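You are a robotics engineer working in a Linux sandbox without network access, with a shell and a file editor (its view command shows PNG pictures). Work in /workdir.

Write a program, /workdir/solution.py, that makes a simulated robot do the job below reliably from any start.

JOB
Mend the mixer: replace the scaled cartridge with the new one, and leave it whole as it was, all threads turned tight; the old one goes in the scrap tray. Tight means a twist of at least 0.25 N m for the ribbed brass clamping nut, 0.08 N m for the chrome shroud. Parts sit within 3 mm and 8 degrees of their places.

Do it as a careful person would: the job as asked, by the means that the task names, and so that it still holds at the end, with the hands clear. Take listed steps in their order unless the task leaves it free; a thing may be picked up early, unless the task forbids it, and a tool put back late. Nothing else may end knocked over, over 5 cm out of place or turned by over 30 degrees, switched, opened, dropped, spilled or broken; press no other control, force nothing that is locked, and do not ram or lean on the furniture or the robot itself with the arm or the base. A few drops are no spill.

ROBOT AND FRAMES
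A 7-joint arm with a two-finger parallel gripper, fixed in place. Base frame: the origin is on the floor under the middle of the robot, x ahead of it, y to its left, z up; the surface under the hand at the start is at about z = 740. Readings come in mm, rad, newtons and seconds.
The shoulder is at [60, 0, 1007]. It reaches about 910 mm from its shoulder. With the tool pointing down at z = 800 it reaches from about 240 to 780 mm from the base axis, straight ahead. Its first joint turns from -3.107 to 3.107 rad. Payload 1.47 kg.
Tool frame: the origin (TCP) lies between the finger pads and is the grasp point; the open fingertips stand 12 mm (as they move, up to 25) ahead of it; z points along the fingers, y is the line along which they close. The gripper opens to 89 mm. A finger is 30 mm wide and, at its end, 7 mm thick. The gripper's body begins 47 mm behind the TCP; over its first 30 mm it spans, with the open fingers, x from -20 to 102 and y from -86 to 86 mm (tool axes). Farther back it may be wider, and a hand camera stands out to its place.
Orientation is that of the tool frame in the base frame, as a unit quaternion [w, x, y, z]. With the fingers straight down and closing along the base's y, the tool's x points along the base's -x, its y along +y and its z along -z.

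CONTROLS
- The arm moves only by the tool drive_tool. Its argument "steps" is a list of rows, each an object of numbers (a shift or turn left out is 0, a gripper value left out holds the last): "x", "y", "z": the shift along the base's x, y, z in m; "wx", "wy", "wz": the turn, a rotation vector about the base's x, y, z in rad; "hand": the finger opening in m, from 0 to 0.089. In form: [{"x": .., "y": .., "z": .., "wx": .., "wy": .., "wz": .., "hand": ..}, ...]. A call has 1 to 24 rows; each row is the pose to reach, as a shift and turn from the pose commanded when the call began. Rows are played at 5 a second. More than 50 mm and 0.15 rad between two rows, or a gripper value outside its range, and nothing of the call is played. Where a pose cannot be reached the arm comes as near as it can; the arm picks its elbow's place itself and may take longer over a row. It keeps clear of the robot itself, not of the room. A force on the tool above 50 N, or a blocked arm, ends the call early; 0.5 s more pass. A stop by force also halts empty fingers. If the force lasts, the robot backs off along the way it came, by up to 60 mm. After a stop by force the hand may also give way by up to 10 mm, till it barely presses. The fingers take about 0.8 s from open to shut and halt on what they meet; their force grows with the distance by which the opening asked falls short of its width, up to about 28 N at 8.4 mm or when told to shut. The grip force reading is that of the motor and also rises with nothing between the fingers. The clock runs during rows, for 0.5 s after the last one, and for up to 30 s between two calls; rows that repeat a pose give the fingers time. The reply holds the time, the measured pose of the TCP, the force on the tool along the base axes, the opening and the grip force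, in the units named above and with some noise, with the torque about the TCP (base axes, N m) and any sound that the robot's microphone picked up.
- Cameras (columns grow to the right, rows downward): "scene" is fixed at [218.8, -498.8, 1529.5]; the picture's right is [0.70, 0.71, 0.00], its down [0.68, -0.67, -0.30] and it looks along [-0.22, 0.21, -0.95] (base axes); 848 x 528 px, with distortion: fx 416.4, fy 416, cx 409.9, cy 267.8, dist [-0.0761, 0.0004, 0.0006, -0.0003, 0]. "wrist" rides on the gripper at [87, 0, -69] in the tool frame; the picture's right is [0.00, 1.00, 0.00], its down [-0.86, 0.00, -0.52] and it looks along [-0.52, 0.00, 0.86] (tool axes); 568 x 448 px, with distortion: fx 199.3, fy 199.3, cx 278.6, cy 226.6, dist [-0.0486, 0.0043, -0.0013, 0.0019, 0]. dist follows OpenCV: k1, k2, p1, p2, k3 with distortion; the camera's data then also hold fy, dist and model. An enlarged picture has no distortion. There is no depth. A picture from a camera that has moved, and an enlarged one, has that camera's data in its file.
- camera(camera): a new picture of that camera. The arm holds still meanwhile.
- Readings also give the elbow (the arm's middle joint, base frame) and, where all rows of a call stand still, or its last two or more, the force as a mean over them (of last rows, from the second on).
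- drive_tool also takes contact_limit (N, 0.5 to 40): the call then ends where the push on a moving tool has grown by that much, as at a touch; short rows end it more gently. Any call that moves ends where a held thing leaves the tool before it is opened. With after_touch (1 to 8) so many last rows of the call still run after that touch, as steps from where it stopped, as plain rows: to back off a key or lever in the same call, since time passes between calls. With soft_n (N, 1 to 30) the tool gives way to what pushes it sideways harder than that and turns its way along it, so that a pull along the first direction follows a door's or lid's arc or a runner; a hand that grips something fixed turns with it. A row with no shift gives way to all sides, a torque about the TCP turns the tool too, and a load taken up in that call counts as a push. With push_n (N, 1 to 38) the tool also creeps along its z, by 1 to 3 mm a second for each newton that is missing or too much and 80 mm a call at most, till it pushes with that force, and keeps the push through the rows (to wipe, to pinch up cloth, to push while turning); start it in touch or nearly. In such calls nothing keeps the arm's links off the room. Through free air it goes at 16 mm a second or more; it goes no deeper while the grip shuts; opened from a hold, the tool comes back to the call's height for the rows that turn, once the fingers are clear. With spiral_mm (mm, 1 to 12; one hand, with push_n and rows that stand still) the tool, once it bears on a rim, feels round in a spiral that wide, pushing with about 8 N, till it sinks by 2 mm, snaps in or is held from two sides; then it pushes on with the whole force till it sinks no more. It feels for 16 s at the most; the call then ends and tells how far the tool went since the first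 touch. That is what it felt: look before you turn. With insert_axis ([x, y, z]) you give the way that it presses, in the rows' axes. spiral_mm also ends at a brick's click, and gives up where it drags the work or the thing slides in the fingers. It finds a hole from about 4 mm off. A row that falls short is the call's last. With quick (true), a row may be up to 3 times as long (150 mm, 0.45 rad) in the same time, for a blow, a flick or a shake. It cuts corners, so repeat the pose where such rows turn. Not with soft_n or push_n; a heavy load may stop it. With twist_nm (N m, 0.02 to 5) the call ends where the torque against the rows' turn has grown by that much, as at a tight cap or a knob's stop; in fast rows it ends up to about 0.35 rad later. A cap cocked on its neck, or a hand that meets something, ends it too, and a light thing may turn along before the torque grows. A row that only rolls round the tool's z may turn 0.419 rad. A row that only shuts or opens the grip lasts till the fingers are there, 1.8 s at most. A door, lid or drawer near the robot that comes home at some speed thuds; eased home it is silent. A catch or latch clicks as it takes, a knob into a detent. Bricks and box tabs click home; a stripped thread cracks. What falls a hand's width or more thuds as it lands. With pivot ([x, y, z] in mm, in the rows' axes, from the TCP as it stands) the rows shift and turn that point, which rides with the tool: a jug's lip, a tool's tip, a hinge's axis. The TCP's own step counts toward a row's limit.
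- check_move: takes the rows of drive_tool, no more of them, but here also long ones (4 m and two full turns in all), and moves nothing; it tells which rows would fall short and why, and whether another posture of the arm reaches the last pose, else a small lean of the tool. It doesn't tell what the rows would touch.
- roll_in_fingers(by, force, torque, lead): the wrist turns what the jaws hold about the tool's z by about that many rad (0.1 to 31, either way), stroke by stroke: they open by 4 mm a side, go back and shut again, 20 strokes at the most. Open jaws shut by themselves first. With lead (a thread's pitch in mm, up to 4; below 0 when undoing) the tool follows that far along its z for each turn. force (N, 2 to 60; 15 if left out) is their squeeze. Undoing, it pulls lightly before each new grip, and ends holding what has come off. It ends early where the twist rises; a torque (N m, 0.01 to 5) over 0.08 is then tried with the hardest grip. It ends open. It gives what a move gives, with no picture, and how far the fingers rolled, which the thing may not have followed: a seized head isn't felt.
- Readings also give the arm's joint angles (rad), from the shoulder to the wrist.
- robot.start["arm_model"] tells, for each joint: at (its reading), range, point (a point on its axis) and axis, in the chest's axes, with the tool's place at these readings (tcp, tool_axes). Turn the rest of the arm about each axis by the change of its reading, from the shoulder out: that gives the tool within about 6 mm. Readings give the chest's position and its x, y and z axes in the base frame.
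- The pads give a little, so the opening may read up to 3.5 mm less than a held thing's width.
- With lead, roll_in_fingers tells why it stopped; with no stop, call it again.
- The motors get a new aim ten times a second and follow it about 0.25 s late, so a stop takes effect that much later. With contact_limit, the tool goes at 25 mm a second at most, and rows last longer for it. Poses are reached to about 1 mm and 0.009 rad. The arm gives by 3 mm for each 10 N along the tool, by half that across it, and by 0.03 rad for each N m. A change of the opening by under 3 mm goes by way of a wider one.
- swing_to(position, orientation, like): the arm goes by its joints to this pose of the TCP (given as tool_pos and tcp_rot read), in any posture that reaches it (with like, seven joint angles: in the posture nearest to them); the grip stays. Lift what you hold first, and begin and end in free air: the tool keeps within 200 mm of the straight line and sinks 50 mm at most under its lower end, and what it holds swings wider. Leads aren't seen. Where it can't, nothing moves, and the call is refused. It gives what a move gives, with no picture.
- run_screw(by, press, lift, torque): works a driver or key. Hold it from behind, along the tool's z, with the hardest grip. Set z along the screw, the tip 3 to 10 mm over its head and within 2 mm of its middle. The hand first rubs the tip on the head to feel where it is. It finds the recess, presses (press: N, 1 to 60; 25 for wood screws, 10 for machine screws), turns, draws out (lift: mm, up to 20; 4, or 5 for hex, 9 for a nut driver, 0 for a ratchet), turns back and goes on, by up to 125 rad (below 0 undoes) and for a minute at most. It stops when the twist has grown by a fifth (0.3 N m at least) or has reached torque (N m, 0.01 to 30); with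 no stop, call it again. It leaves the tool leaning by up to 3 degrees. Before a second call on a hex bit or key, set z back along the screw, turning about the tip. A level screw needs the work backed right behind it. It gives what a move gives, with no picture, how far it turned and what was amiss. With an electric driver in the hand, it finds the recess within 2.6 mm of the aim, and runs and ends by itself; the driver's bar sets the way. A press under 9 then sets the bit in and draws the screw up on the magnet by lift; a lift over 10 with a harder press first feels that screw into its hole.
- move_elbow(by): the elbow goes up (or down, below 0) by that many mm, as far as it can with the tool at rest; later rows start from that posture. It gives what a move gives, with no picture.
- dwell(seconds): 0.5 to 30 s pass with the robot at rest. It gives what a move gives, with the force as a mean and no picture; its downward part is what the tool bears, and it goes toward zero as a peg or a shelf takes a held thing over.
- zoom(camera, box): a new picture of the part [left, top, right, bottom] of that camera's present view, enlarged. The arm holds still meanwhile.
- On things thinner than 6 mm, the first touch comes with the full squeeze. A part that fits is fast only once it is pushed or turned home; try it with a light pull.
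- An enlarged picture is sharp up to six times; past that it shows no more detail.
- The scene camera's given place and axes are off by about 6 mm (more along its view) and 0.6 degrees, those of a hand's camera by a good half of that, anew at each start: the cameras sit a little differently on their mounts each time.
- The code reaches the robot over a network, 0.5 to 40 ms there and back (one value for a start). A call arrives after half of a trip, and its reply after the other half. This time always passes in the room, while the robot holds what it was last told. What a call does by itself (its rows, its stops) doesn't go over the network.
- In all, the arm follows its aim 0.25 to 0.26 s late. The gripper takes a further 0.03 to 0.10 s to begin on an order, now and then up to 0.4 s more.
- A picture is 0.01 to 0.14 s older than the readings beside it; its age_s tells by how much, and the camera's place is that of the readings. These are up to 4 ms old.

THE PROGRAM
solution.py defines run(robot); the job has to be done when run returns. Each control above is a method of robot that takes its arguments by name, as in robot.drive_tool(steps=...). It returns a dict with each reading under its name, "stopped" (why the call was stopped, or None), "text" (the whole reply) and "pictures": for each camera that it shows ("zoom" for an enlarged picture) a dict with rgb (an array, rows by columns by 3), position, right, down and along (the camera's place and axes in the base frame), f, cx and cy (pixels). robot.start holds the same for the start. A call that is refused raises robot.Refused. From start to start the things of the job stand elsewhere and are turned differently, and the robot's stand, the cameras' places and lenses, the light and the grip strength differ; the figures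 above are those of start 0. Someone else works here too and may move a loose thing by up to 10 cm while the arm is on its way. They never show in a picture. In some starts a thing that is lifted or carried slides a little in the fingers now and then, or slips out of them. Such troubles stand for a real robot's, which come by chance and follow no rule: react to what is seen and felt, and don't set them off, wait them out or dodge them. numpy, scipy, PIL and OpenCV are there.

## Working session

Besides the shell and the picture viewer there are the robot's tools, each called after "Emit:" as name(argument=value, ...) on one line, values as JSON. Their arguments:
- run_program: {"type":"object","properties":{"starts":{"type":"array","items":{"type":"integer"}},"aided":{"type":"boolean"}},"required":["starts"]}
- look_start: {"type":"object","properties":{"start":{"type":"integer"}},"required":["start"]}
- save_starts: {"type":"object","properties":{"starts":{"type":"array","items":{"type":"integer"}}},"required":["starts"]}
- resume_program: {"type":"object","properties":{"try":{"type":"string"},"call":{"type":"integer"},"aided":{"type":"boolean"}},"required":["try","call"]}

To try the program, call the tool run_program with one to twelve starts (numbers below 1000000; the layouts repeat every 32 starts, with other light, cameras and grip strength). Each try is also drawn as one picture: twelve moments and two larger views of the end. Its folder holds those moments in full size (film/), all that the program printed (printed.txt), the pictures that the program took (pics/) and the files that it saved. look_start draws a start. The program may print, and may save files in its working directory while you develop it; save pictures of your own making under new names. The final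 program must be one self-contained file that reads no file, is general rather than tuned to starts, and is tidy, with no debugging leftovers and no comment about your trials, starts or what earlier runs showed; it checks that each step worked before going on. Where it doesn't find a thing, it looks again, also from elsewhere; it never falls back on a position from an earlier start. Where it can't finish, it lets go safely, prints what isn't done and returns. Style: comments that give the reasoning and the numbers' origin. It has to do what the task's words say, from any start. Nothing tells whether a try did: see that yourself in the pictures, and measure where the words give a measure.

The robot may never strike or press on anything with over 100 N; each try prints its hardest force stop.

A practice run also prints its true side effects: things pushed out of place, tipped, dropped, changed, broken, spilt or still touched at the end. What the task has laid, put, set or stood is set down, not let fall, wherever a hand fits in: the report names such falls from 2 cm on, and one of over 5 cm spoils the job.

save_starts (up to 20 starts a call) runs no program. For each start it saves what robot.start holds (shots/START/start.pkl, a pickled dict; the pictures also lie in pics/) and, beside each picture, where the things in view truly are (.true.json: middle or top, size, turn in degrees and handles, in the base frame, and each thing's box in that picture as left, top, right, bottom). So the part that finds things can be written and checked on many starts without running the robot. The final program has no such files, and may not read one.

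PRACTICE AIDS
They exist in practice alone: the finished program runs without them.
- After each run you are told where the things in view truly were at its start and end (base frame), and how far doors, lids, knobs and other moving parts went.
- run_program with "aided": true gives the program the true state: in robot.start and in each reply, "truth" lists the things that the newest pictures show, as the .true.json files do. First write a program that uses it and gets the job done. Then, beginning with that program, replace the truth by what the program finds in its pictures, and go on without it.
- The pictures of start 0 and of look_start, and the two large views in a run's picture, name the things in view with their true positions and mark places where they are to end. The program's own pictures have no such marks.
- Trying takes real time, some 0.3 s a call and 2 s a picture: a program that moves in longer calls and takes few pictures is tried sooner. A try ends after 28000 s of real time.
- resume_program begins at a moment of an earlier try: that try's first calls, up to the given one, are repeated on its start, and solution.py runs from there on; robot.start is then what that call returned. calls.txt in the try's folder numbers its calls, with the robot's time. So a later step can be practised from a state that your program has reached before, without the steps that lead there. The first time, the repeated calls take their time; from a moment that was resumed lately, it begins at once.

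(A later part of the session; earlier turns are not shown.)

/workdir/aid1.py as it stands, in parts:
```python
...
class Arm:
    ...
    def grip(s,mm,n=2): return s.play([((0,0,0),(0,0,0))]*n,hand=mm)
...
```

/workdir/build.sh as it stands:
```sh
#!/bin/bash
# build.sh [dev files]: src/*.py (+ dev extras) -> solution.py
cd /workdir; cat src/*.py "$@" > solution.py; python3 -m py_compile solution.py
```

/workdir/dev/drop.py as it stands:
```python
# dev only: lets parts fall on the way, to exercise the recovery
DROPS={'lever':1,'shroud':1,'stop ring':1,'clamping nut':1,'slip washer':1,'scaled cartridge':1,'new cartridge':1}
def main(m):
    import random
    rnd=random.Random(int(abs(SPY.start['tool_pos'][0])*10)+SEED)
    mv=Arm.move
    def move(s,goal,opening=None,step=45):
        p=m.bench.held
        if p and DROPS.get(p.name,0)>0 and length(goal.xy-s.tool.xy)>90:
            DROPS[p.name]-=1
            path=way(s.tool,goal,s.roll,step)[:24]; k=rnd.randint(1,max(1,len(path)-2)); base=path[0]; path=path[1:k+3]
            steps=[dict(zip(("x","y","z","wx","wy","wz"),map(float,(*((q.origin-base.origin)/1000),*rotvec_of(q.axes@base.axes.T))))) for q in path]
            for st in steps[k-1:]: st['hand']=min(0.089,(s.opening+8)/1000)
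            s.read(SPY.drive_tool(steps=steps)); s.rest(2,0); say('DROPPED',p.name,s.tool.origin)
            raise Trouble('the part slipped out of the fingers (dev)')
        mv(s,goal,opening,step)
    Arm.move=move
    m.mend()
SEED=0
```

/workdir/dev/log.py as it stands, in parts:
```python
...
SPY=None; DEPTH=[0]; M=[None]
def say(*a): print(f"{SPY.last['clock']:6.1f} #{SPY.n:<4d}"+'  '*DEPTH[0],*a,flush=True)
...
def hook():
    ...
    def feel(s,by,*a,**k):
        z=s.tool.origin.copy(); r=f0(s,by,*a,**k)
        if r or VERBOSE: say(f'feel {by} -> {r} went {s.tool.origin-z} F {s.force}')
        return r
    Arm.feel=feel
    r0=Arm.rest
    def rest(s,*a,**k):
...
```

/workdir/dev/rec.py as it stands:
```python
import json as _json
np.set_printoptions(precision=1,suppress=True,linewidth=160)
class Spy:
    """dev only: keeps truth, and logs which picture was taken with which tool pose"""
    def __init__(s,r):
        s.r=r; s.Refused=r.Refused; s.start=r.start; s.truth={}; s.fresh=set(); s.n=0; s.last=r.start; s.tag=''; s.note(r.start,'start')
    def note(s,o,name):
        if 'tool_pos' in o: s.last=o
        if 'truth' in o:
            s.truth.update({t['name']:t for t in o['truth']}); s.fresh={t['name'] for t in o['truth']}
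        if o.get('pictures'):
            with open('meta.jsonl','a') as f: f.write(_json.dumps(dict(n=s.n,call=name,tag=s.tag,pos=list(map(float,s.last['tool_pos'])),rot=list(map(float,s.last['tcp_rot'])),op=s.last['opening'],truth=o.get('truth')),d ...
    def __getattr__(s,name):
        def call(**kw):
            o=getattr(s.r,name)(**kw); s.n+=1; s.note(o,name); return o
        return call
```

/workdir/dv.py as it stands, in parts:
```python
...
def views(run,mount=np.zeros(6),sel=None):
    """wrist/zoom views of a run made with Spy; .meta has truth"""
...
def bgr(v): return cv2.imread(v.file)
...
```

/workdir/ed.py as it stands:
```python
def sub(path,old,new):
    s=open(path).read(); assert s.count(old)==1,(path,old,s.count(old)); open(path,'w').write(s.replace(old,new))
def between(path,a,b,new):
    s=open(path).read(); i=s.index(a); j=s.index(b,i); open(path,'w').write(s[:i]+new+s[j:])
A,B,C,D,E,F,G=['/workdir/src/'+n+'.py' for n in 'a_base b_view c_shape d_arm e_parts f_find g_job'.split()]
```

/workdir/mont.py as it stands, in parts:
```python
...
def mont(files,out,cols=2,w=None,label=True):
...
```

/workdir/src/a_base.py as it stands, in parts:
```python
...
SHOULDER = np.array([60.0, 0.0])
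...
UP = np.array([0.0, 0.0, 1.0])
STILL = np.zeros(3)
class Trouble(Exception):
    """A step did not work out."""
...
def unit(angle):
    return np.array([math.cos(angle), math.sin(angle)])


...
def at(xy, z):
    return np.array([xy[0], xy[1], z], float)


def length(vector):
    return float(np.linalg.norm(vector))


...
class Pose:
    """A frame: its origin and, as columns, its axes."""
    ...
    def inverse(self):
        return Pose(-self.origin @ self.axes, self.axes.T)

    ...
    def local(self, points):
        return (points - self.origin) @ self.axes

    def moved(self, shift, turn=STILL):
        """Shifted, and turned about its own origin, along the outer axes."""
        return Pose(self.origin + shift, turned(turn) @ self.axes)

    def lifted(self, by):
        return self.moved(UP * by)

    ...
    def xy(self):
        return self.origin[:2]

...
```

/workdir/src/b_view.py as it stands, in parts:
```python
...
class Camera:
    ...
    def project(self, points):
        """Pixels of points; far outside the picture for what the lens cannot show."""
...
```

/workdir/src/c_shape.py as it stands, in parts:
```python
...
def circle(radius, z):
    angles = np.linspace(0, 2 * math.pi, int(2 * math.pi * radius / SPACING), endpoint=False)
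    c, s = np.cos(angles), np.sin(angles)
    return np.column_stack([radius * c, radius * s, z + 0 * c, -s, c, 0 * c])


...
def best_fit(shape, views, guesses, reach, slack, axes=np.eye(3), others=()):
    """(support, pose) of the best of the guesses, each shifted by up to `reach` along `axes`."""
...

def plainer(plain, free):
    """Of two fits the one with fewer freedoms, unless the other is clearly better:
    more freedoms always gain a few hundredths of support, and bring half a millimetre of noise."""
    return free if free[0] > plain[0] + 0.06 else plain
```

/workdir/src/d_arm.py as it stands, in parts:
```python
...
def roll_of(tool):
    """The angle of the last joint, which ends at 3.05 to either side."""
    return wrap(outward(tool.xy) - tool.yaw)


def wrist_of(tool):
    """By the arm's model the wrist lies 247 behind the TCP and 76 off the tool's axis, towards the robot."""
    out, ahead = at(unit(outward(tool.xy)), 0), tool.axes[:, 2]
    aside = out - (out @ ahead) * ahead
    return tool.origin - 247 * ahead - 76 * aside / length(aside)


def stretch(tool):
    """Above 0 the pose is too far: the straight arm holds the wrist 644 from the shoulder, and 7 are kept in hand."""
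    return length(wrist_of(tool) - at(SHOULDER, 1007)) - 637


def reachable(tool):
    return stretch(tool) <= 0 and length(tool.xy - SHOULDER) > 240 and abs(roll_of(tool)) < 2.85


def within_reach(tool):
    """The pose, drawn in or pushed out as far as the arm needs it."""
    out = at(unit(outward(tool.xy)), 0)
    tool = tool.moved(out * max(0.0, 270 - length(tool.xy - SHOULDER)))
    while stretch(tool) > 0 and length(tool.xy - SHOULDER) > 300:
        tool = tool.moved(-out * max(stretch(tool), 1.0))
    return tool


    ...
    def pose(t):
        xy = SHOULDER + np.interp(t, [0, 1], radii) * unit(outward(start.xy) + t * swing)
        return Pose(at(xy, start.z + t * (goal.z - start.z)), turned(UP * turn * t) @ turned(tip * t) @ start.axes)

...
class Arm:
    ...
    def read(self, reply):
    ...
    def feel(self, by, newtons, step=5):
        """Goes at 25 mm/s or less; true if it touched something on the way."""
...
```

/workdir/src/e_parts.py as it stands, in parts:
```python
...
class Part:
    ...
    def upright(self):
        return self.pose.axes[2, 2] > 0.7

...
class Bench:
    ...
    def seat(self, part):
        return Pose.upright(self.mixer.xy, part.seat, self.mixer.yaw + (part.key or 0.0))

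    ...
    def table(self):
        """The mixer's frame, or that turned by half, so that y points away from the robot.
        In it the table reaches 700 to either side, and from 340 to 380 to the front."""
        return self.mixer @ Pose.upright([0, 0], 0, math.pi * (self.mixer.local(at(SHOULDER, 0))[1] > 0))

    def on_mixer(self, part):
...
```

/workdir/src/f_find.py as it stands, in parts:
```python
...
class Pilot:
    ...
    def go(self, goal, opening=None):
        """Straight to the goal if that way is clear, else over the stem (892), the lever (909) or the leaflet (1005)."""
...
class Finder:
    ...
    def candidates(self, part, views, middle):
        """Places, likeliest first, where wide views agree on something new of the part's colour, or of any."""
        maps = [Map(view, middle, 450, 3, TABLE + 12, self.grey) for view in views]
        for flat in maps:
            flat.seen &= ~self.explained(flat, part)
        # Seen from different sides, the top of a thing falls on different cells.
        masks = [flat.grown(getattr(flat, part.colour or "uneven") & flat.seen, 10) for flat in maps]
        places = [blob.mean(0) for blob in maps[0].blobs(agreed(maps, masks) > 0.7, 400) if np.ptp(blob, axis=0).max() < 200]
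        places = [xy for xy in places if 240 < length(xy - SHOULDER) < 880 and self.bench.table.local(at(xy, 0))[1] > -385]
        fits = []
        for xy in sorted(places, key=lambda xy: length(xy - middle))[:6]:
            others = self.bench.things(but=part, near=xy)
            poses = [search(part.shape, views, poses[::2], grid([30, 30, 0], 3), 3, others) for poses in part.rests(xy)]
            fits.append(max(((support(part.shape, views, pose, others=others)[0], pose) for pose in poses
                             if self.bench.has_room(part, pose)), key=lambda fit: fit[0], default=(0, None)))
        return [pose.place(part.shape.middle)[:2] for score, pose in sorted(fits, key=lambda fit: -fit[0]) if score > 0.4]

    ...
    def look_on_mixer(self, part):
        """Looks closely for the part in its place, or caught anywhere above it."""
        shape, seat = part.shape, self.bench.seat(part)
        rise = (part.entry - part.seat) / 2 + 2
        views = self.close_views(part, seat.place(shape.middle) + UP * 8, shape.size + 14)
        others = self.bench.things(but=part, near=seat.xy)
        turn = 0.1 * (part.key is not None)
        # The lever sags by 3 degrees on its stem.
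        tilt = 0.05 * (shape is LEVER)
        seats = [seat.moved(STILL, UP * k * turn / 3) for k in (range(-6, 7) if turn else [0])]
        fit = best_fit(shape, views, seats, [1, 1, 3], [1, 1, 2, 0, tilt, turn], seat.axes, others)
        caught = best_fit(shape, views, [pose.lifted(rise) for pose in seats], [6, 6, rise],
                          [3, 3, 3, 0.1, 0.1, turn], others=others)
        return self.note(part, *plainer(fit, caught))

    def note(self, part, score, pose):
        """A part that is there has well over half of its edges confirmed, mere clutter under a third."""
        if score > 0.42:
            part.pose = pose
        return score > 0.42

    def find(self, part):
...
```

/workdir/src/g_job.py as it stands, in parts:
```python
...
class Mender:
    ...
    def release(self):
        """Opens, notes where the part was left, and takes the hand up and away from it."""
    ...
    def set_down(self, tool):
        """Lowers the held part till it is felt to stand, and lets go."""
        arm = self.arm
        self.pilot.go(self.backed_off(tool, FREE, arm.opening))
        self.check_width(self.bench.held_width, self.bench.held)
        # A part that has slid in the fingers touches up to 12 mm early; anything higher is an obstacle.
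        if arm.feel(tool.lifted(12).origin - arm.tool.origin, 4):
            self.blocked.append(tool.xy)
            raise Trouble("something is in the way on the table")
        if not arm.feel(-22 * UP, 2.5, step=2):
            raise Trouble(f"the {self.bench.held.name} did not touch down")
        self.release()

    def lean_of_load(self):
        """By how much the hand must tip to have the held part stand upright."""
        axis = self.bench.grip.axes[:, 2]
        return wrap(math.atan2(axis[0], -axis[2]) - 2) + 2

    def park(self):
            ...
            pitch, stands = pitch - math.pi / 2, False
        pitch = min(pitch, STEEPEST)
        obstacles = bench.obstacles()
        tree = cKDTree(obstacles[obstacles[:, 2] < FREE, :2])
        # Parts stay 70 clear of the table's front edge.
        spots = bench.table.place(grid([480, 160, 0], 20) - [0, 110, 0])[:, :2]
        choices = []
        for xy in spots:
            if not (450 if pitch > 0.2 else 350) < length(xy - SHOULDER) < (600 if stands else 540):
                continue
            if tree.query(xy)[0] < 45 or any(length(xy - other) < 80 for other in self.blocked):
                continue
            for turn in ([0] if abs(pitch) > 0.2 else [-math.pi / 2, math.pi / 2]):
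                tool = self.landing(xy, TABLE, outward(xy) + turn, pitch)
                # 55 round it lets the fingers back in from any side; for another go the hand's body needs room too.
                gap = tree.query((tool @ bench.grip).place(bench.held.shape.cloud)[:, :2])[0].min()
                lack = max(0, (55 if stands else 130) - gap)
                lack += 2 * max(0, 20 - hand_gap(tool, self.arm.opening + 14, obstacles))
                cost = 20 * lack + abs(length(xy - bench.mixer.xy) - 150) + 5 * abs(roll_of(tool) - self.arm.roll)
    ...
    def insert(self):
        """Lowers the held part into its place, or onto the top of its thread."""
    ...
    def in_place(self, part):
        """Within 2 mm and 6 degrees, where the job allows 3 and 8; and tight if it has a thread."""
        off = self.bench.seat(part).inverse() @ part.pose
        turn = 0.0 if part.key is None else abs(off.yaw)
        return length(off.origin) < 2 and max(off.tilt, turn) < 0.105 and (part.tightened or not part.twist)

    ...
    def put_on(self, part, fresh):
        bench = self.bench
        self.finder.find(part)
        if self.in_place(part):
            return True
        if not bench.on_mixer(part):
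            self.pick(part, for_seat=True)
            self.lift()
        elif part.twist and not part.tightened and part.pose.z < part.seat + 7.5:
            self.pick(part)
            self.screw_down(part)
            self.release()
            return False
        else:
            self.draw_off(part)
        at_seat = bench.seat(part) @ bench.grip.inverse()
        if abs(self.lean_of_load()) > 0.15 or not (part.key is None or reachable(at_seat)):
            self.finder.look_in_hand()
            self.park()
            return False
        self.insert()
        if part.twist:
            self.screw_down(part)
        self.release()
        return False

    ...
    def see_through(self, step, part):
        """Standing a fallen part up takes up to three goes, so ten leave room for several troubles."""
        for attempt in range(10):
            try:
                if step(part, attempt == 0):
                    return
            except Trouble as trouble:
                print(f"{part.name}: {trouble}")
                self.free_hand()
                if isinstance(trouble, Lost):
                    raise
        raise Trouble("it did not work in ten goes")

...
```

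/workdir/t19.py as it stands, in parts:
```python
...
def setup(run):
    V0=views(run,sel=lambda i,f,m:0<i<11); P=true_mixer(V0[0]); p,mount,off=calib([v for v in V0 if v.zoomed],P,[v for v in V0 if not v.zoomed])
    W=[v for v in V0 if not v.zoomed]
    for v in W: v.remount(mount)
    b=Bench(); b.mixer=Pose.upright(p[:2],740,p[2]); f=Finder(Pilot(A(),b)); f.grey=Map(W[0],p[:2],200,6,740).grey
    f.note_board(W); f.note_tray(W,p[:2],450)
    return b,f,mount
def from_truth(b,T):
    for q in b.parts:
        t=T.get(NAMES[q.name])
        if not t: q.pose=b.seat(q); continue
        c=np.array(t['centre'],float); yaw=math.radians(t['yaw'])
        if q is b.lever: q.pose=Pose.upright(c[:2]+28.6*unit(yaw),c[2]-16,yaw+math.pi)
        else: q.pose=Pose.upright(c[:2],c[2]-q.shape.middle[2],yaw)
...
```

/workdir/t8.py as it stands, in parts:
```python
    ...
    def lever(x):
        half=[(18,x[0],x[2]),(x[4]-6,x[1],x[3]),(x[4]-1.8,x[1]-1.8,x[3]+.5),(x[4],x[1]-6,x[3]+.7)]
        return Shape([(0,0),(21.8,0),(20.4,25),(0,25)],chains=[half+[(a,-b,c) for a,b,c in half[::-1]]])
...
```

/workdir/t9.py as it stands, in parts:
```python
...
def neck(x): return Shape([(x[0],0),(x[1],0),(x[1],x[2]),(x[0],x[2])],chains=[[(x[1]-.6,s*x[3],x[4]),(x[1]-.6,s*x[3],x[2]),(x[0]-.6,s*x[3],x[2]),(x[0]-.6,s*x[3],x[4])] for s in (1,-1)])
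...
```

View /workdir/v/a.png

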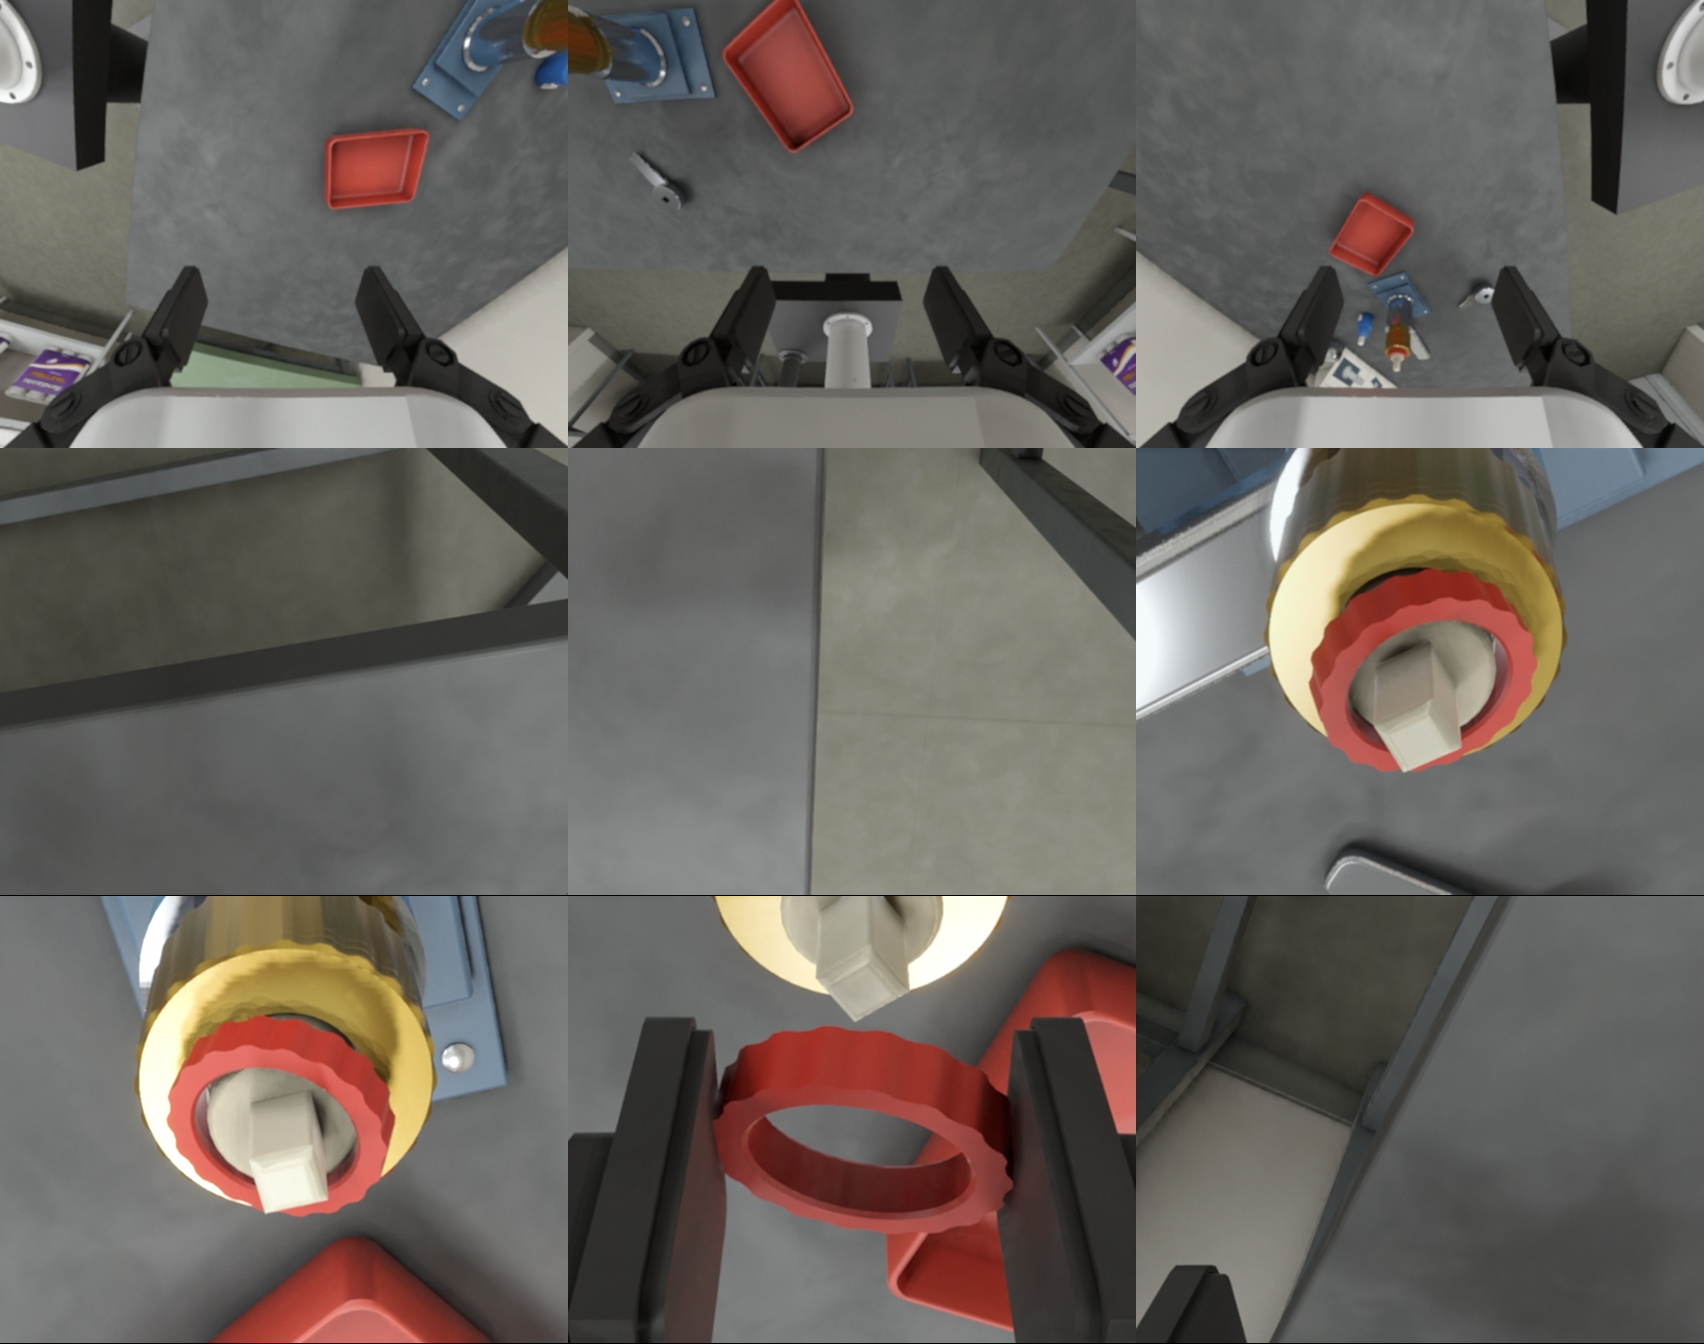

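```bash
cd /workdir
cat > /tmp/e3.py <<'EOF'
import sys; sys.path.insert(0,'/workdir')
from ed import *
s=open(C).read(); i=s.index('def plainer(')
open(C,'w').write(s[:i]+'''def plainer(plain, free):
    """Of two fits the one with fewer freedoms, unless the other is far better, or better and clearly elsewhere:
    more freedoms always gain up to a tenth of support, and bring a millimetre of noise."""
    change = plain[1].inverse() @ free[1]
    elsewhere = length(change.origin) > 3.5 or change.tilt > 0.07
    return free if free[0] > plain[0] + (0.04 if elsewhere else 0.16) else plain


''')
sub(D,'''    return stretch(tool) <= 0 and length(tool.xy - SHOULDER) > 240 and abs(roll_of(tool)) < 2.85
''','''    """A low wrist must also keep off the robot's own stand, which reaches some 250 from the shoulder."""
    wrist = wrist_of(tool)
    clear = length(tool.xy - SHOULDER) > 240 and (wrist[2] > 890 or length(wrist[:2] - SHOULDER) > 310)
    return clear and stretch(tool) <= 0 and abs(roll_of(tool)) < 2.85
''')
sub(E,'''        In it the table reaches 700 to either side, and from 340 to 380 to the front."""
        return self.mixer @ Pose.upright([0, 0], 0, math.pi * (self.mixer.local(at(SHOULDER, 0))[1] > 0))
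''','''        In it the table reaches about 700 to either side, and from 340 to 380 to the front."""
        return self.mixer @ Pose.upright([0, 0], 0, math.pi * (self.mixer.local(at(SHOULDER, 0))[1] > 0))

    def on_table(self, xy):
        x, y, _ = self.table.local(at(xy, 0))
        return abs(x) < 660 and y > -340
''')
sub(F,'''        places = [xy for xy in places if 240 < length(xy - SHOULDER) < 880 and self.bench.table.local(at(xy, 0))[1] > -385]
''','''        places = [xy for xy in places if 240 < length(xy - SHOULDER) < 880 and self.bench.on_table(xy)]
''')
sub(F,'''        caught = best_fit(shape, views, [pose.lifted(rise) for pose in seats], [6, 6, rise],
                          [3, 3, 3, 0.1, 0.1, turn], others=others)
''','''        if part.waist is None:
            # A thin ring can hang askew on the cartridge's neck.
            seats += [seat.moved(STILL, at(0.3 * unit(k * math.pi / 4), 0)) for k in range(8)]
        caught = best_fit(shape, views, [pose.lifted(rise) for pose in seats], [6, 6, rise],
                          [3, 3, 3, 0.1, 0.1, turn], others=others)
''')
sub(F,'''        """A part that is there has well over half of its edges confirmed, mere clutter under a third."""
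        if score > 0.42:
            part.pose = pose
        return score > 0.42
''','''        """A part that is there has well over half of its edges confirmed, mere clutter under a third."""
        if score > 0.45:
            part.pose = pose
        return score > 0.45
''')
sub(G,'''            self.blocked.append(tool.xy)
            raise Trouble("something is in the way on the table")
        if not arm.feel(-22 * UP, 2.5, step=2):
            raise Trouble(f"the {self.bench.held.name} did not touch down")
        self.release()
''','''            self.blocked.append(tool.xy)
            raise Trouble("something is in the way on the table")
        if not arm.feel(-22 * UP, 2.5, step=2):
            self.blocked.append(tool.xy)
            raise Trouble(f"the {self.bench.held.name} did not touch down")
        self.release()
''')
sub(G,'''            if not (450 if pitch > 0.2 else 350) < length(xy - SHOULDER) < (600 if stands else 540):
                continue
''','''            # The part must be in reach again: of an upright hand to 700, of one tipped back for another go to 560.
            if not 350 < length(xy - SHOULDER) < (560 if not stands else 650 if pitch > 0.7 else 600):
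                continue
''')
sub(G,'''        """Within 2 mm and 6 degrees, where the job allows 3 and 8; and tight if it has a thread."""''','''        """Within 2.5 mm and 7 degrees, where the job allows 3 and 8; and tight if it has a thread."""''')
sub(G,"length(off.origin) < 2 and max(off.tilt, turn) < 0.105","length(off.origin) < 2.5 and max(off.tilt, turn) < 0.122")
sub(G,"if abs(self.lean_of_load()) > 0.15 or not","if not bench.grip.tilt < 0.15 or bench.grip.axes[2, 2] > 0 or not")
sub(G,"so ten leave room for several troubles","so fourteen leave room for several troubles")
sub(G,"for attempt in range(10):","for attempt in range(14):")
sub(G,"it did not work in ten goes","it did not work in fourteen goes")
EOF
python3 /tmp/e3.py; cat > t34.py <<'EOF'
from t19 import *
b,f,mount=setup('024_start7'); V=views('024_start7',mount,sel=lambda i,fn,m:m['n'] in(104,106))
from_truth(b,V[-1].truth); b.lever.pose=b.shroud.pose=None
f.close_views=lambda *a:V; f.note=lambda part,s,pose:print(s,pose.origin,math.degrees(pose.tilt),V[-1].truth['red stop ring'])
import time;t=time.time();f.look_on_mixer(b.ring);print(time.time()-t)
EOF
python3 t34.py
```

```text
0.7143205937974593 [614.41 249.91 869.  ] 18.247020214237516 {'name': 'red stop ring', 'centre': [614.0, 249.0, 872.0], 'size': [33.0, 33.0, 7.0], 'yaw': -93.0, 'tilt': 20, 'foot_top_z': [861.0, 883.0]}
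1.8674211502075195
```

```bash
cd /workdir && cat > t35.py <<'EOF'
from t19 import *
ims=[]
for run in ['024_start7','022_start26','021_start3','016_start10','016_start18','016_start2']:
    v=views(run,sel=lambda i,fn,m:i==1)[0]
    t=np.arange(-450,450.1,2.); xy=np.stack(np.meshgrid(t,t[::-1]),-1)+SHOULDER
    px=v.project(np.dstack([xy,np.full(xy.shape[:2],740.)])).astype(np.float32)
    im=cv2.remap(bgr(v),px,None,cv2.INTER_LINEAR)
    for r in (100,200,300): cv2.circle(im,(225,225),r//2,(0,255,255),1)
    ims.append(im)
mont(ims,'v/a.png',3)
EOF
python3 t35.py
```

```text
(no output)
```

View /workdir/v/a.png

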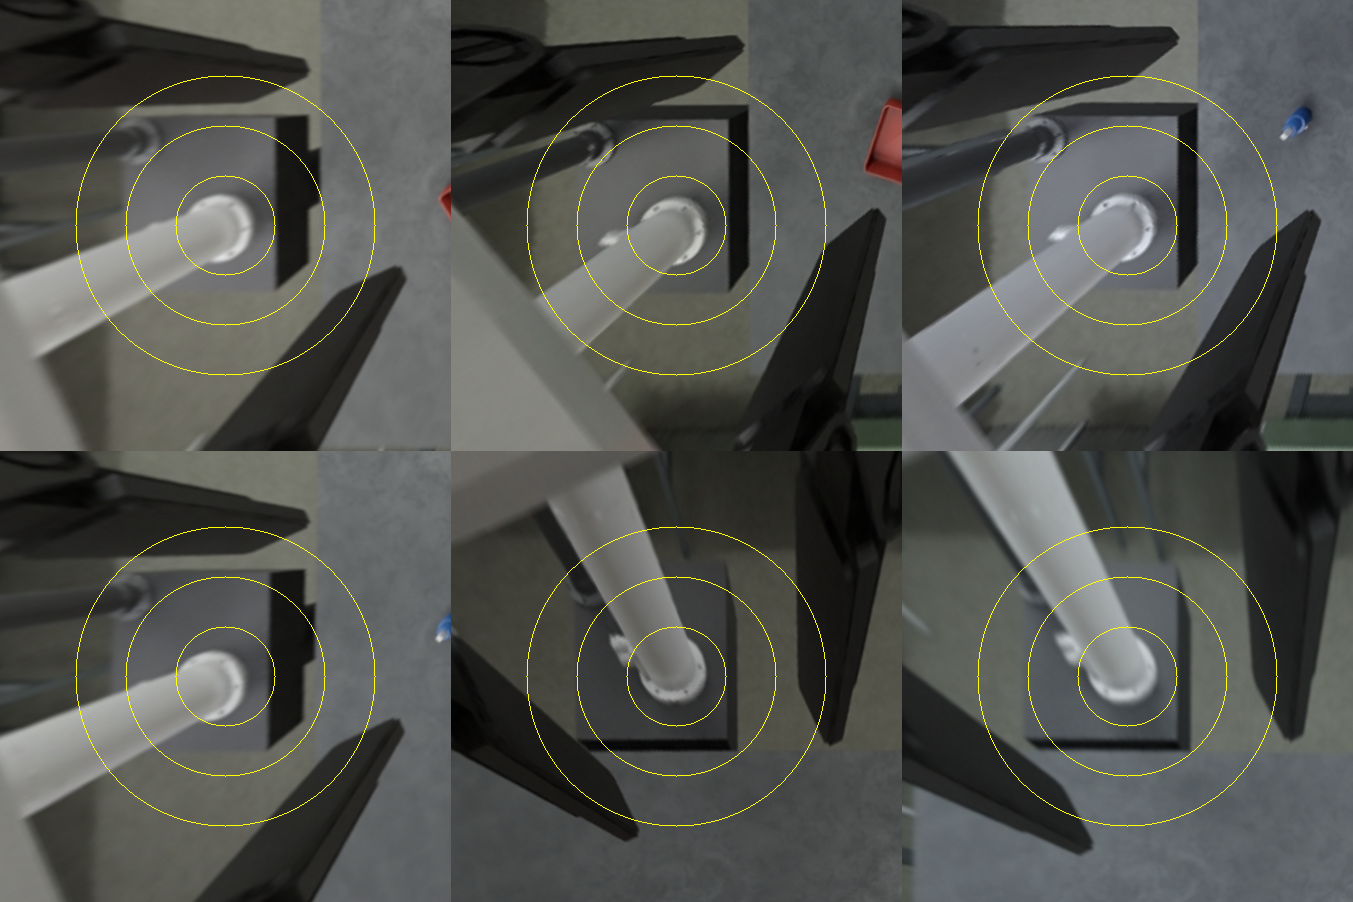

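```bash
cd /workdir && cat > /tmp/e4.py <<'EOF'
import sys; sys.path.insert(0,'/workdir')
from ed import *
between(D,'def reachable(','def within_reach(','''def reachable(tool):
    """The arm also keeps a low wrist off its own stand, a plate of 300 x 350 about [10, 45]."""
    wrist = wrist_of(tool)
    off_stand = wrist[2] > 890 or length(np.maximum(np.abs(wrist[:2] - [10, 45]) - [150, 175], 0)) > 100
    return off_stand and stretch(tool) <= 0 and length(tool.xy - SHOULDER) > 240 and abs(roll_of(tool)) < 2.85


''')
sub(G,'''            # The part must be in reach again: of an upright hand to 700, of one tipped back for another go to 560.
            if not 350 < length(xy - SHOULDER) < (560 if not stands else 650 if pitch > 0.7 else 600):
''','''            # Up to 590 the hand can come back to the part, even tipped back for another go.
            if not 350 < length(xy - SHOULDER) < 590:
''')
# dev log: say when a call ends silently short
sub('/workdir/dev/log.py',"""        if r or VERBOSE: say(f'feel {by} -> {r} went {s.tool.origin-z} F {s.force}')
""","""        if r or VERBOSE: say(f'feel {by} -> {r} went {s.tool.origin-z} F {s.force}')
        elif length(s.tool.origin-z-by)>3: say(f'feel SHORT {by} went {s.tool.origin-z} |',SPY.last['text'][:300].replace('\\n',' / '))
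""")
EOF
python3 /tmp/e4.py; sed -i "s/^DROPS=.*/DROPS={'lever':1,'clamping nut':1,'shroud':0,'new cartridge':1}/" dev/drop.py; ./build.sh dev/rec.py dev/log.py
```

```text
(no output)
```

Emit:
run_program(starts=[7,4,10,23], aided=true)

```text
start 7: the program ran to its end; ended at 807 s after 362 calls; force stops 0; side effects: none; picture: runs/025_start7/film.png
truly, at the start (base frame, mm): new cartridge middle [725.0, 274.0, 776.0], turned 12.0 degrees; chrome mixer lever middle [615.0, 279.0, 891.0], turned -90.0 degrees; chrome shroud middle [615.0, 250.0, 847.0], turned -90.0 degrees; scrap top [578.0, 68.0, 744.0], turned 32.0 degrees
truly, at the end (base frame, mm): chrome mixer lever middle [615.0, 279.0, 891.0], turned -90.0 degrees; chrome shroud middle [615.0, 250.0, 847.0], turned 61.0 degrees; scaled cartridge middle [576.0, 70.0, 780.0], turned 179.0 degrees; scrap top [578.0, 68.0, 744.0], turned 32.0 degrees; scrap tray middle [578.0, 68.0, 757.0], turned 32.0 degrees
t 0 cpu 0.7
 694.7 #310      feel [ -0.   -0.  -41.9] -> True went [  0.3   0.6 -35.9] F [ 1.2 -0.1  0.6]
 694.7 #310    = insert [615.3 249.6 822.5] yaw 90.1 tilt 0.3 | err [ 0.2 -0.5 -0.4] ttilt 0 cpu 0.9
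 694.7 #310    screw_down shroud
 698.8 #312      = regrip op 53.8 F [-0.1 -0.3  0.1] cpu 0.0
 703.1 #313      turn -2.50 went -2.31 Tz -0.03 F [-0.4  0.8  2.4] 
 707.4 #314      turn -2.50 went -2.34 Tz 0.05 F [-0.2  2.5  1.4] 
 716.1 #319      = regrip op 54.0 F [0.2 0.3 0.2] cpu 0.0
 720.5 #320      turn -2.50 went -2.31 Tz 0.00 F [-0.3  0.   3.8] 
 723.7 #321      turn -2.50 went -1.69 Tz -0.13 F [-0.4  0.2  0.4] stopped in row 14: the torque grew by th
 723.7 #321      tighten shroud
 724.9 #322        turn -0.04 went -0.02 Tz 0.12 F [ 0.6 -0.1  0.4] 
 726.0 #323        turn -0.04 went -0.03 Tz 0.13 F [ 0.5 -0.7  0.5] 
 727.1 #324        turn -0.04 went -0.03 Tz 0.12 F [ 0.4 -1.8  0. ] 
 728.3 #325        turn -0.04 went -0.03 Tz 0.21 F [ 0.5 -1.2 -0.1] 
 729.4 #326        turn -0.04 went -0.03 Tz 0.42 F [ 0.5  0.8 -0.1] 
 729.4 #326      = tighten True cpu 0.0
 732.3 #328  put_on shroud False
 732.3 #328    find shroud
 739.8 #332      = note shroud 0.69 [615.  250.1 820.6] yaw 90.1 tilt 0.0 | err [0.  0.1 0.7] ttilt 0 cpu 0.0
 739.8 #332    = in_place True cpu 0.0
 739.8 #332  put_on lever True
 739.8 #332    find lever
 749.6 #337      = note lever 0.66 [466.1 250.9 740. ] yaw 122.0 tilt 0.0 | err [0.9 0.2 0. ] ttilt 0 dyaw -0.0 cpu 0.0
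 749.6 #337    = in_place False cpu 0.0
 765.6 #341    = pick op 43.7 tool [466.5 251.  766.1] tilt 0 roll 1.65 cpu 0.1
 770.1 #342    insert 
 774.3 #345      = look_in_hand 0.56 grip [-0.2  0.5 27. ] [613.2 250.7 910.5] yaw 90.4 tilt 0.1 | err [-0.  -0.7 -0.5] ttilt 0 dyaw -0.6 cpu 0.6
 785.5 #353      feel [-0. -0. -8.] -> True went [ 0.2  0.1 -5.4] F [-0.1 -0.1  0.3]
 788.6 #354      rest {'push_n': 10, 'spiral_mm': 3} went [ -0.4  -0.4 -12.5] F [-1.7 -1.5  4. ] stopped in row 3: it sank and bears again, or is held from two sides; the comman | clock: 788.6
 789.8 #355      rest {'push_n': 15} went [ 0.1  0.  -0.1] F [-4.6 -2.8  9.3]  | clock: 789.8
 789.8 #355    = insert [614.9 250.3 875.6] yaw 90.4 tilt 0.6 | err [-0.4 -0.2 -0.3] ttilt 1 dyaw 0.4 cpu 0.8
 793.3 #357  put_on lever False
 793.3 #357    find lever
 800.7 #361      = note lever 0.63 [614.7 249.3 874.3] yaw 87.9 tilt 0.3 | err [ 0.8 -1.2 -0.5] ttilt 3 dyaw -2.1 cpu 0.0
 800.7 #361    = in_place True cpu 0.0
The mixer is mended.
 807.3 #362  end

start 4: the program ran to its end; ended at 887 s after 369 calls; force stops 0; side effects: none; picture: runs/025_start4/film.png
truly, at the start (base frame, mm): new cartridge middle [377.0, -585.0, 776.0], turned -146.0 degrees; chrome mixer lever middle [350.0, -520.0, 891.0], turned -135.0 degrees; chrome shroud middle [329.0, -541.0, 847.0], turned -135.0 degrees; scrap top [99.0, -659.0, 744.0], turned -126.0 degrees
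truly, at the end (base frame, mm): chrome mixer lever middle [350.0, -520.0, 891.0], turned -136.0 degrees; chrome shroud middle [329.0, -541.0, 847.0], turned 20.0 degrees; scaled cartridge middle [101.0, -660.0, 780.0], turned 112.0 degrees; scrap top [99.0, -659.0, 744.0], turned -126.0 degrees; scrap tray middle [99.0, -659.0, 757.0], turned -126.0 degrees; leaflet middle [648.0, -472.0, 873.0], turned -138.0 degrees
    = regrip op 54.2 F [ 0.7 -1.5  0. ] cpu 0.0
 726.0 #312      turn -2.50 went -2.33 Tz 0.00 F [0.6 0.6 2.7] 
 730.4 #313      turn -2.50 went -2.33 Tz 0.01 F [2.3 1.7 2.6] 
 739.1 #318      = regrip op 53.9 F [-0.1  0.5  1.4] cpu 0.0
 743.5 #319      turn -2.50 went -2.31 Tz 0.00 F [ 0.1 -2.1  3.2] 
 746.7 #320      turn -2.50 went -1.68 Tz -0.15 F [1.3 0.4 1.3] stopped in row 14: the torque grew by th
 746.7 #320      tighten shroud
 747.8 #321        turn -0.04 went -0.02 Tz 0.15 F [ 0.1 -0.2  0.5] 
 748.9 #322        turn -0.04 went -0.04 Tz 0.15 F [-0.6 -0.2  0.4] 
 750.0 #323        turn -0.04 went -0.03 Tz 0.10 F [-0.2  0.6 -0. ] 
 751.2 #324        turn -0.04 went -0.03 Tz 0.24 F [-0.2  0.4 -0.1] 
 752.3 #325        turn -0.04 went -0.03 Tz 0.24 F [ 1.2 -0.5  0.3] 
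 752.3 #325      = tighten True cpu 0.0
 755.1 #327  put_on shroud False
 755.1 #327    find shroud
 762.8 #331      = note shroud 0.63 [ 328.7 -540.9  820.9] yaw 45.1 tilt 0.0 | err [-0.3  0.1  1. ] ttilt 0 cpu 0.0
 762.8 #331    = in_place True cpu 0.0
 762.8 #331  put_on lever True
 762.8 #331    find lever
 772.4 #336      = note lever 0.41 [ 265.6 -405.7  761.8] yaw -152.3 tilt 90.0 | err [ 9.  -1.   1.2] ttilt 0 dyaw -175.3 cpu 0.0
 797.0 #342      = candidates [array([ 211., -447.]), array([ 166., -614.]), array([ 403., -473.])] cpu 28.0
 832.9 #346      = note lever 0.68 [ 213.3 -443.6  740. ] yaw 23.3 tilt 0.0 | err [ 0.6 -0.3  0. ] ttilt 0 dyaw 0.3 cpu 0.0
 832.9 #346    = in_place False cpu 0.0
 850.0 #350    = pick op 43.5 tool [ 213.7 -443.7  765.9] tilt 0 roll 1.29 cpu 0.1
 854.5 #351    insert 
 858.6 #354      = look_in_hand 0.68 grip [ 0.3  0.5 26.6] [ 326.7 -542.6  909.5] yaw 45.3 tilt 0.2 | err [-0.2  0.7 -0.4] ttilt 0 dyaw 0.3 cpu 0.3
 867.2 #360      feel [-0. -0. -8.] -> True went [ 1.3 -0.1 -5.6] F [-0.4  0.8 -1.4]
 870.2 #361      rest {'push_n': 10, 'spiral_mm': 3} went [ -0.8   0.5 -13.7] F [-0.7  1.3  4.1] stopped in row 3: it sank and bears again, or is held from two sides; the comman | clock: 870.2
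 871.4 #362      rest {'push_n': 15} went [-0.1 -0.1 -0.1] F [-2.3  4.6 10.1]  | clock: 871.4
 871.4 #362    = insert [ 329.3 -540.2  875.6] yaw 44.6 tilt 0.6 | err [-0.4  1.1 -0.4] ttilt 1 dyaw -0.4 cpu 0.4
 874.6 #364  put_on lever False
 874.6 #364    find lever
 880.8 #368      = note lever 0.67 [ 328.4 -540.6  874.6] yaw 45.0 tilt 0.9 | err [-1.2 -0.2 -0.9] ttilt 3 dyaw 1.0 cpu 0.0
 880.8 #368    = in_place True cpu 0.0
The mixer is mended.
 886.7 #369  end

start 10: the program ran to its end; ended at 875 s after 398 calls; force stops 0; side effects: none; picture: runs/025_start10/film.png
truly, at the start (base frame, mm): new cartridge middle [521.0, 117.0, 776.0], turned -45.0 degrees; chrome mixer lever middle [615.0, 280.0, 891.0], turned -90.0 degrees; chrome shroud middle [615.0, 250.0, 847.0], turned -90.0 degrees; scrap top [761.0, 193.0, 744.0], turned 113.0 degrees
truly, at the end (base frame, mm): chrome mixer lever middle [616.0, 279.0, 891.0], turned -91.0 degrees; chrome shroud middle [615.0, 250.0, 847.0], turned 39.0 degrees; scaled cartridge middle [765.0, 197.0, 780.0], turned 169.0 degrees; scrap top [761.0, 193.0, 744.0], turned 113.0 degrees; scrap tray middle [761.0, 193.0, 757.0], turned 113.0 degrees
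F [-0.3 -0.7  0.9]
 751.6 #340      rest {'push_n': 10, 'spiral_mm': 3} went [ -1.8  -2.4 -40.9] F [-0.3 -0.3  5.7] stopped in row 3: it sank and bears again, or is held from two sides; the comman | clock: 751.6
 751.6 #340    = insert [614.1 249.6 822.1] yaw 90.4 tilt 1.2 | err [-1.2 -0.9 -0.8] ttilt 0 cpu 0.8
 751.6 #340    screw_down shroud
 758.4 #343      = regrip op 53.2 F [-0.3 -0.4  1.3] cpu 0.0
 762.8 #344      turn -2.50 went -2.44 Tz 0.00 F [-2.4 -1.5  2.1] 
 767.1 #345      turn -2.50 went -2.38 Tz 0.04 F [-3.5 -1.   3.9] 
 774.1 #348      = regrip op 53.4 F [ 0.2 -0.1  0.2] cpu 0.0
 778.5 #349      turn -2.50 went -2.44 Tz 0.02 F [-3.2 -4.8  4.7] 
 781.6 #350      turn -2.50 went -1.64 Tz -0.13 F [ 0.5 -0.2  0.4] stopped in row 13: the torque grew by th
 781.6 #350      tighten shroud
 782.7 #351        turn -0.04 went -0.02 Tz 0.19 F [ 0.7 -0.3 -0.1] 
 783.8 #352        turn -0.04 went -0.04 Tz 0.13 F [ 0.3 -0.1  0.1] 
 784.9 #353        turn -0.04 went -0.03 Tz 0.12 F [ 0.1 -1.4  0.3] 
 786.1 #354        turn -0.04 went -0.03 Tz 0.14 F [ 0.5 -1.4  2.5] 
 787.2 #355        turn -0.04 went -0.03 Tz 0.35 F [ 0.7 -1.3  2.6] 
 788.3 #356        turn -0.04 went -0.03 Tz 0.63 F [ 0.3 -0.9  2.6] 
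 788.3 #356      = tighten True cpu 0.0
 791.2 #358  put_on shroud False
 791.2 #358    find shroud
 797.6 #362      = note shroud 0.68 [614.9 250.2 820.6] yaw 90.0 tilt 0.0 | err [-0.1  0.2  0.7] ttilt 0 cpu 0.0
 797.6 #362    = in_place True cpu 0.0
 797.6 #362  put_on lever True
 797.6 #362    find lever
 806.6 #367      = note lever 0.69 [466.1 252.2 740. ] yaw 122.4 tilt 0.0 | err [ 0.8 -0.6  0. ] ttilt 0 dyaw 0.4 cpu 0.0
 806.6 #367    = in_place False cpu 0.0
 834.9 #376    = pick op 43.6 tool [465.9 252.9 766.2] tilt 0 roll -0.76 cpu 0.2
 839.4 #377    insert 
 843.6 #380      = look_in_hand 0.56 grip [-0.7  0.2 28. ] [616.7 248.7 907.9] yaw 90.4 tilt 0.2 | err [ 0.5 -0.8 -1. ] ttilt 0 dyaw -0.6 cpu 0.5
 858.1 #390      feel [ -0.   -0.  -16.3] -> True went [  0.1  -0.1 -11.9] F [ 0.5 -1.1 -0.8]
 859.2 #391      rest {'push_n': 15} went [ 0.  -0.1 -0.9] F [-3.3 -5.1 10.4]  | clock: 859.2
 859.2 #391    = insert [615.8 249.4 874.5] yaw 89.7 tilt 0.1 | err [-0.  -0.9 -1.5] ttilt 0 dyaw -0.3 cpu 0.7
 862.5 #393  put_on lever False
 862.5 #393    find lever
 868.5 #397      = note lever 0.65 [615.3 250.1 874.9] yaw 87.8 tilt 1.4 | err [ 0.4 -0.8  0.6] ttilt 3 dyaw -1.2 cpu 0.0
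 868.5 #397    = in_place True cpu 0.0
The mixer is mended.
 874.7 #398  end

start 23: the program ran to its end; ended at 864 s after 374 calls; force stops 0; side effects: none; picture: runs/025_start23/film.png
truly, at the start (base frame, mm): new cartridge middle [745.0, -278.0, 776.0], turned -93.0 degrees; chrome mixer lever middle [703.0, -167.0, 891.0], turned -135.0 degrees; chrome shroud middle [682.0, -188.0, 847.0], turned -135.0 degrees; scrap top [498.0, -255.0, 744.0], turned -162.0 degrees; scrap tray middle [498.0, -255.0, 757.0], turned -162.0 degrees
truly, at the end (base frame, mm): chrome mixer lever middle [703.0, -167.0, 891.0], turned -135.0 degrees; chrome shroud middle [682.0, -188.0, 847.0], turned 51.0 degrees; scaled cartridge middle [499.0, -255.0, 780.0], turned 138.0 degrees; scrap top [498.0, -255.0, 744.0], turned -162.0 degrees; scrap tray middle [498.0, -255.0, 757.0], turned -162.0 degrees
lt 0.1 | err [-0.3  0.6  0.9] ttilt 0 cpu 0.7
 749.5 #323      feel [ -0.   -0.  -41.6] -> True went [  0.4   0.1 -34.8] F [-0.2 -0.3  0. ]
 749.5 #323    = insert [ 682.6 -187.5  823.3] yaw 45.1 tilt 0.2 | err [0.5 0.5 0.4] ttilt 0 cpu 0.9
 749.5 #323    screw_down shroud
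 752.9 #325      = regrip op 53.6 F [ 0.5  1.2 -0.1] cpu 0.0
 757.2 #326      turn -2.50 went -2.34 Tz 0.03 F [-0.4  0.6  4.1] 
 761.6 #327      turn -2.50 went -2.32 Tz 0.03 F [0.4 0.7 2.7] 
 768.3 #330      = regrip op 53.6 F [ 0.1 -1.  -0.2] cpu 0.0
 772.6 #331      turn -2.50 went -2.33 Tz 0.01 F [-4.  -0.9  3.5] 
 775.9 #332      turn -2.50 went -1.67 Tz -0.08 F [-0.3 -0.4  0.6] stopped in row 14: the torque grew by th
 775.9 #332      tighten shroud
 777.0 #333        turn -0.04 went -0.02 Tz 0.14 F [ 0.4 -0.3  0.2] 
 778.1 #334        turn -0.04 went -0.03 Tz 0.14 F [ 0.1 -0.4 -0.4] 
 779.3 #335        turn -0.04 went -0.03 Tz 0.14 F [ 0.  -0.5 -0.1] 
 780.4 #336        turn -0.04 went -0.03 Tz 0.12 F [ 0.2 -0.3  0.3] 
 782.3 #337        turn -0.04 went -0.03 Tz 0.34 F [ 1.  -0.3 -0.2] 
 783.4 #338        turn -0.04 went -0.03 Tz 0.20 F [-0.6  0.1 -0. ] 
 784.5 #339        turn -0.04 went -0.03 Tz 0.49 F [ 1.4  0.4 -0.3] 
 784.5 #339      = tighten True cpu 0.0
 788.1 #341  put_on shroud False
 788.1 #341    find shroud
 795.5 #345      = note shroud 0.69 [ 682.1 -187.6  820.5] yaw 45.0 tilt 0.0 | err [0.1 0.4 0.6] ttilt 0 cpu 0.0
 795.5 #345    = in_place True cpu 0.0
 795.5 #345  put_on lever True
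 795.5 #345    find lever
 804.5 #350      = note lever 0.71 [577.  -81.8 740. ] yaw 80.4 tilt 0.0 | err [ 0.8 -0.6  0. ] ttilt 0 dyaw 0.4 cpu 0.0
 804.5 #350    = in_place False cpu 0.0
 825.7 #353    = pick op 43.2 tool [577.2 -81.4 766.4] tilt 0 roll -1.25 cpu 0.1
 830.2 #354    insert 
 834.4 #357      = look_in_hand 0.58 grip [-0.5  0.2 27.7] [ 682.  -188.   910.4] yaw 45.3 tilt 0.0 | err [ 0.1 -0.7 -0.6] ttilt 0 dyaw 0.3 cpu 0.7
 848.2 #366      feel [ -0.   -0.  -16.7] -> True went [  0.4   0.1 -12.5] F [-0.1  0.  -0.3]
 849.3 #367      rest {'push_n': 15} went [ 0.2 -0.2 -0.1] F [-4.9  0.7  8.9]  | clock: 849.3
 849.3 #367    = insert [ 683.2 -187.4  875.1] yaw 45.3 tilt 0.4 | err [ 0.2 -0.  -0.9] ttilt 0 dyaw 0.3 cpu 0.8
 852.6 #369  put_on lever False
 852.6 #369    find lever
 858.4 #373      = note lever 0.64 [ 683.3 -187.3  876. ] yaw 44.4 tilt 0.6 | err [ 0.7 -0.5  1.3] ttilt 3 dyaw -0.6 cpu 0.0
 858.4 #373    = in_place True cpu 0.0
The mixer is mended.
 863.5 #374  end
```

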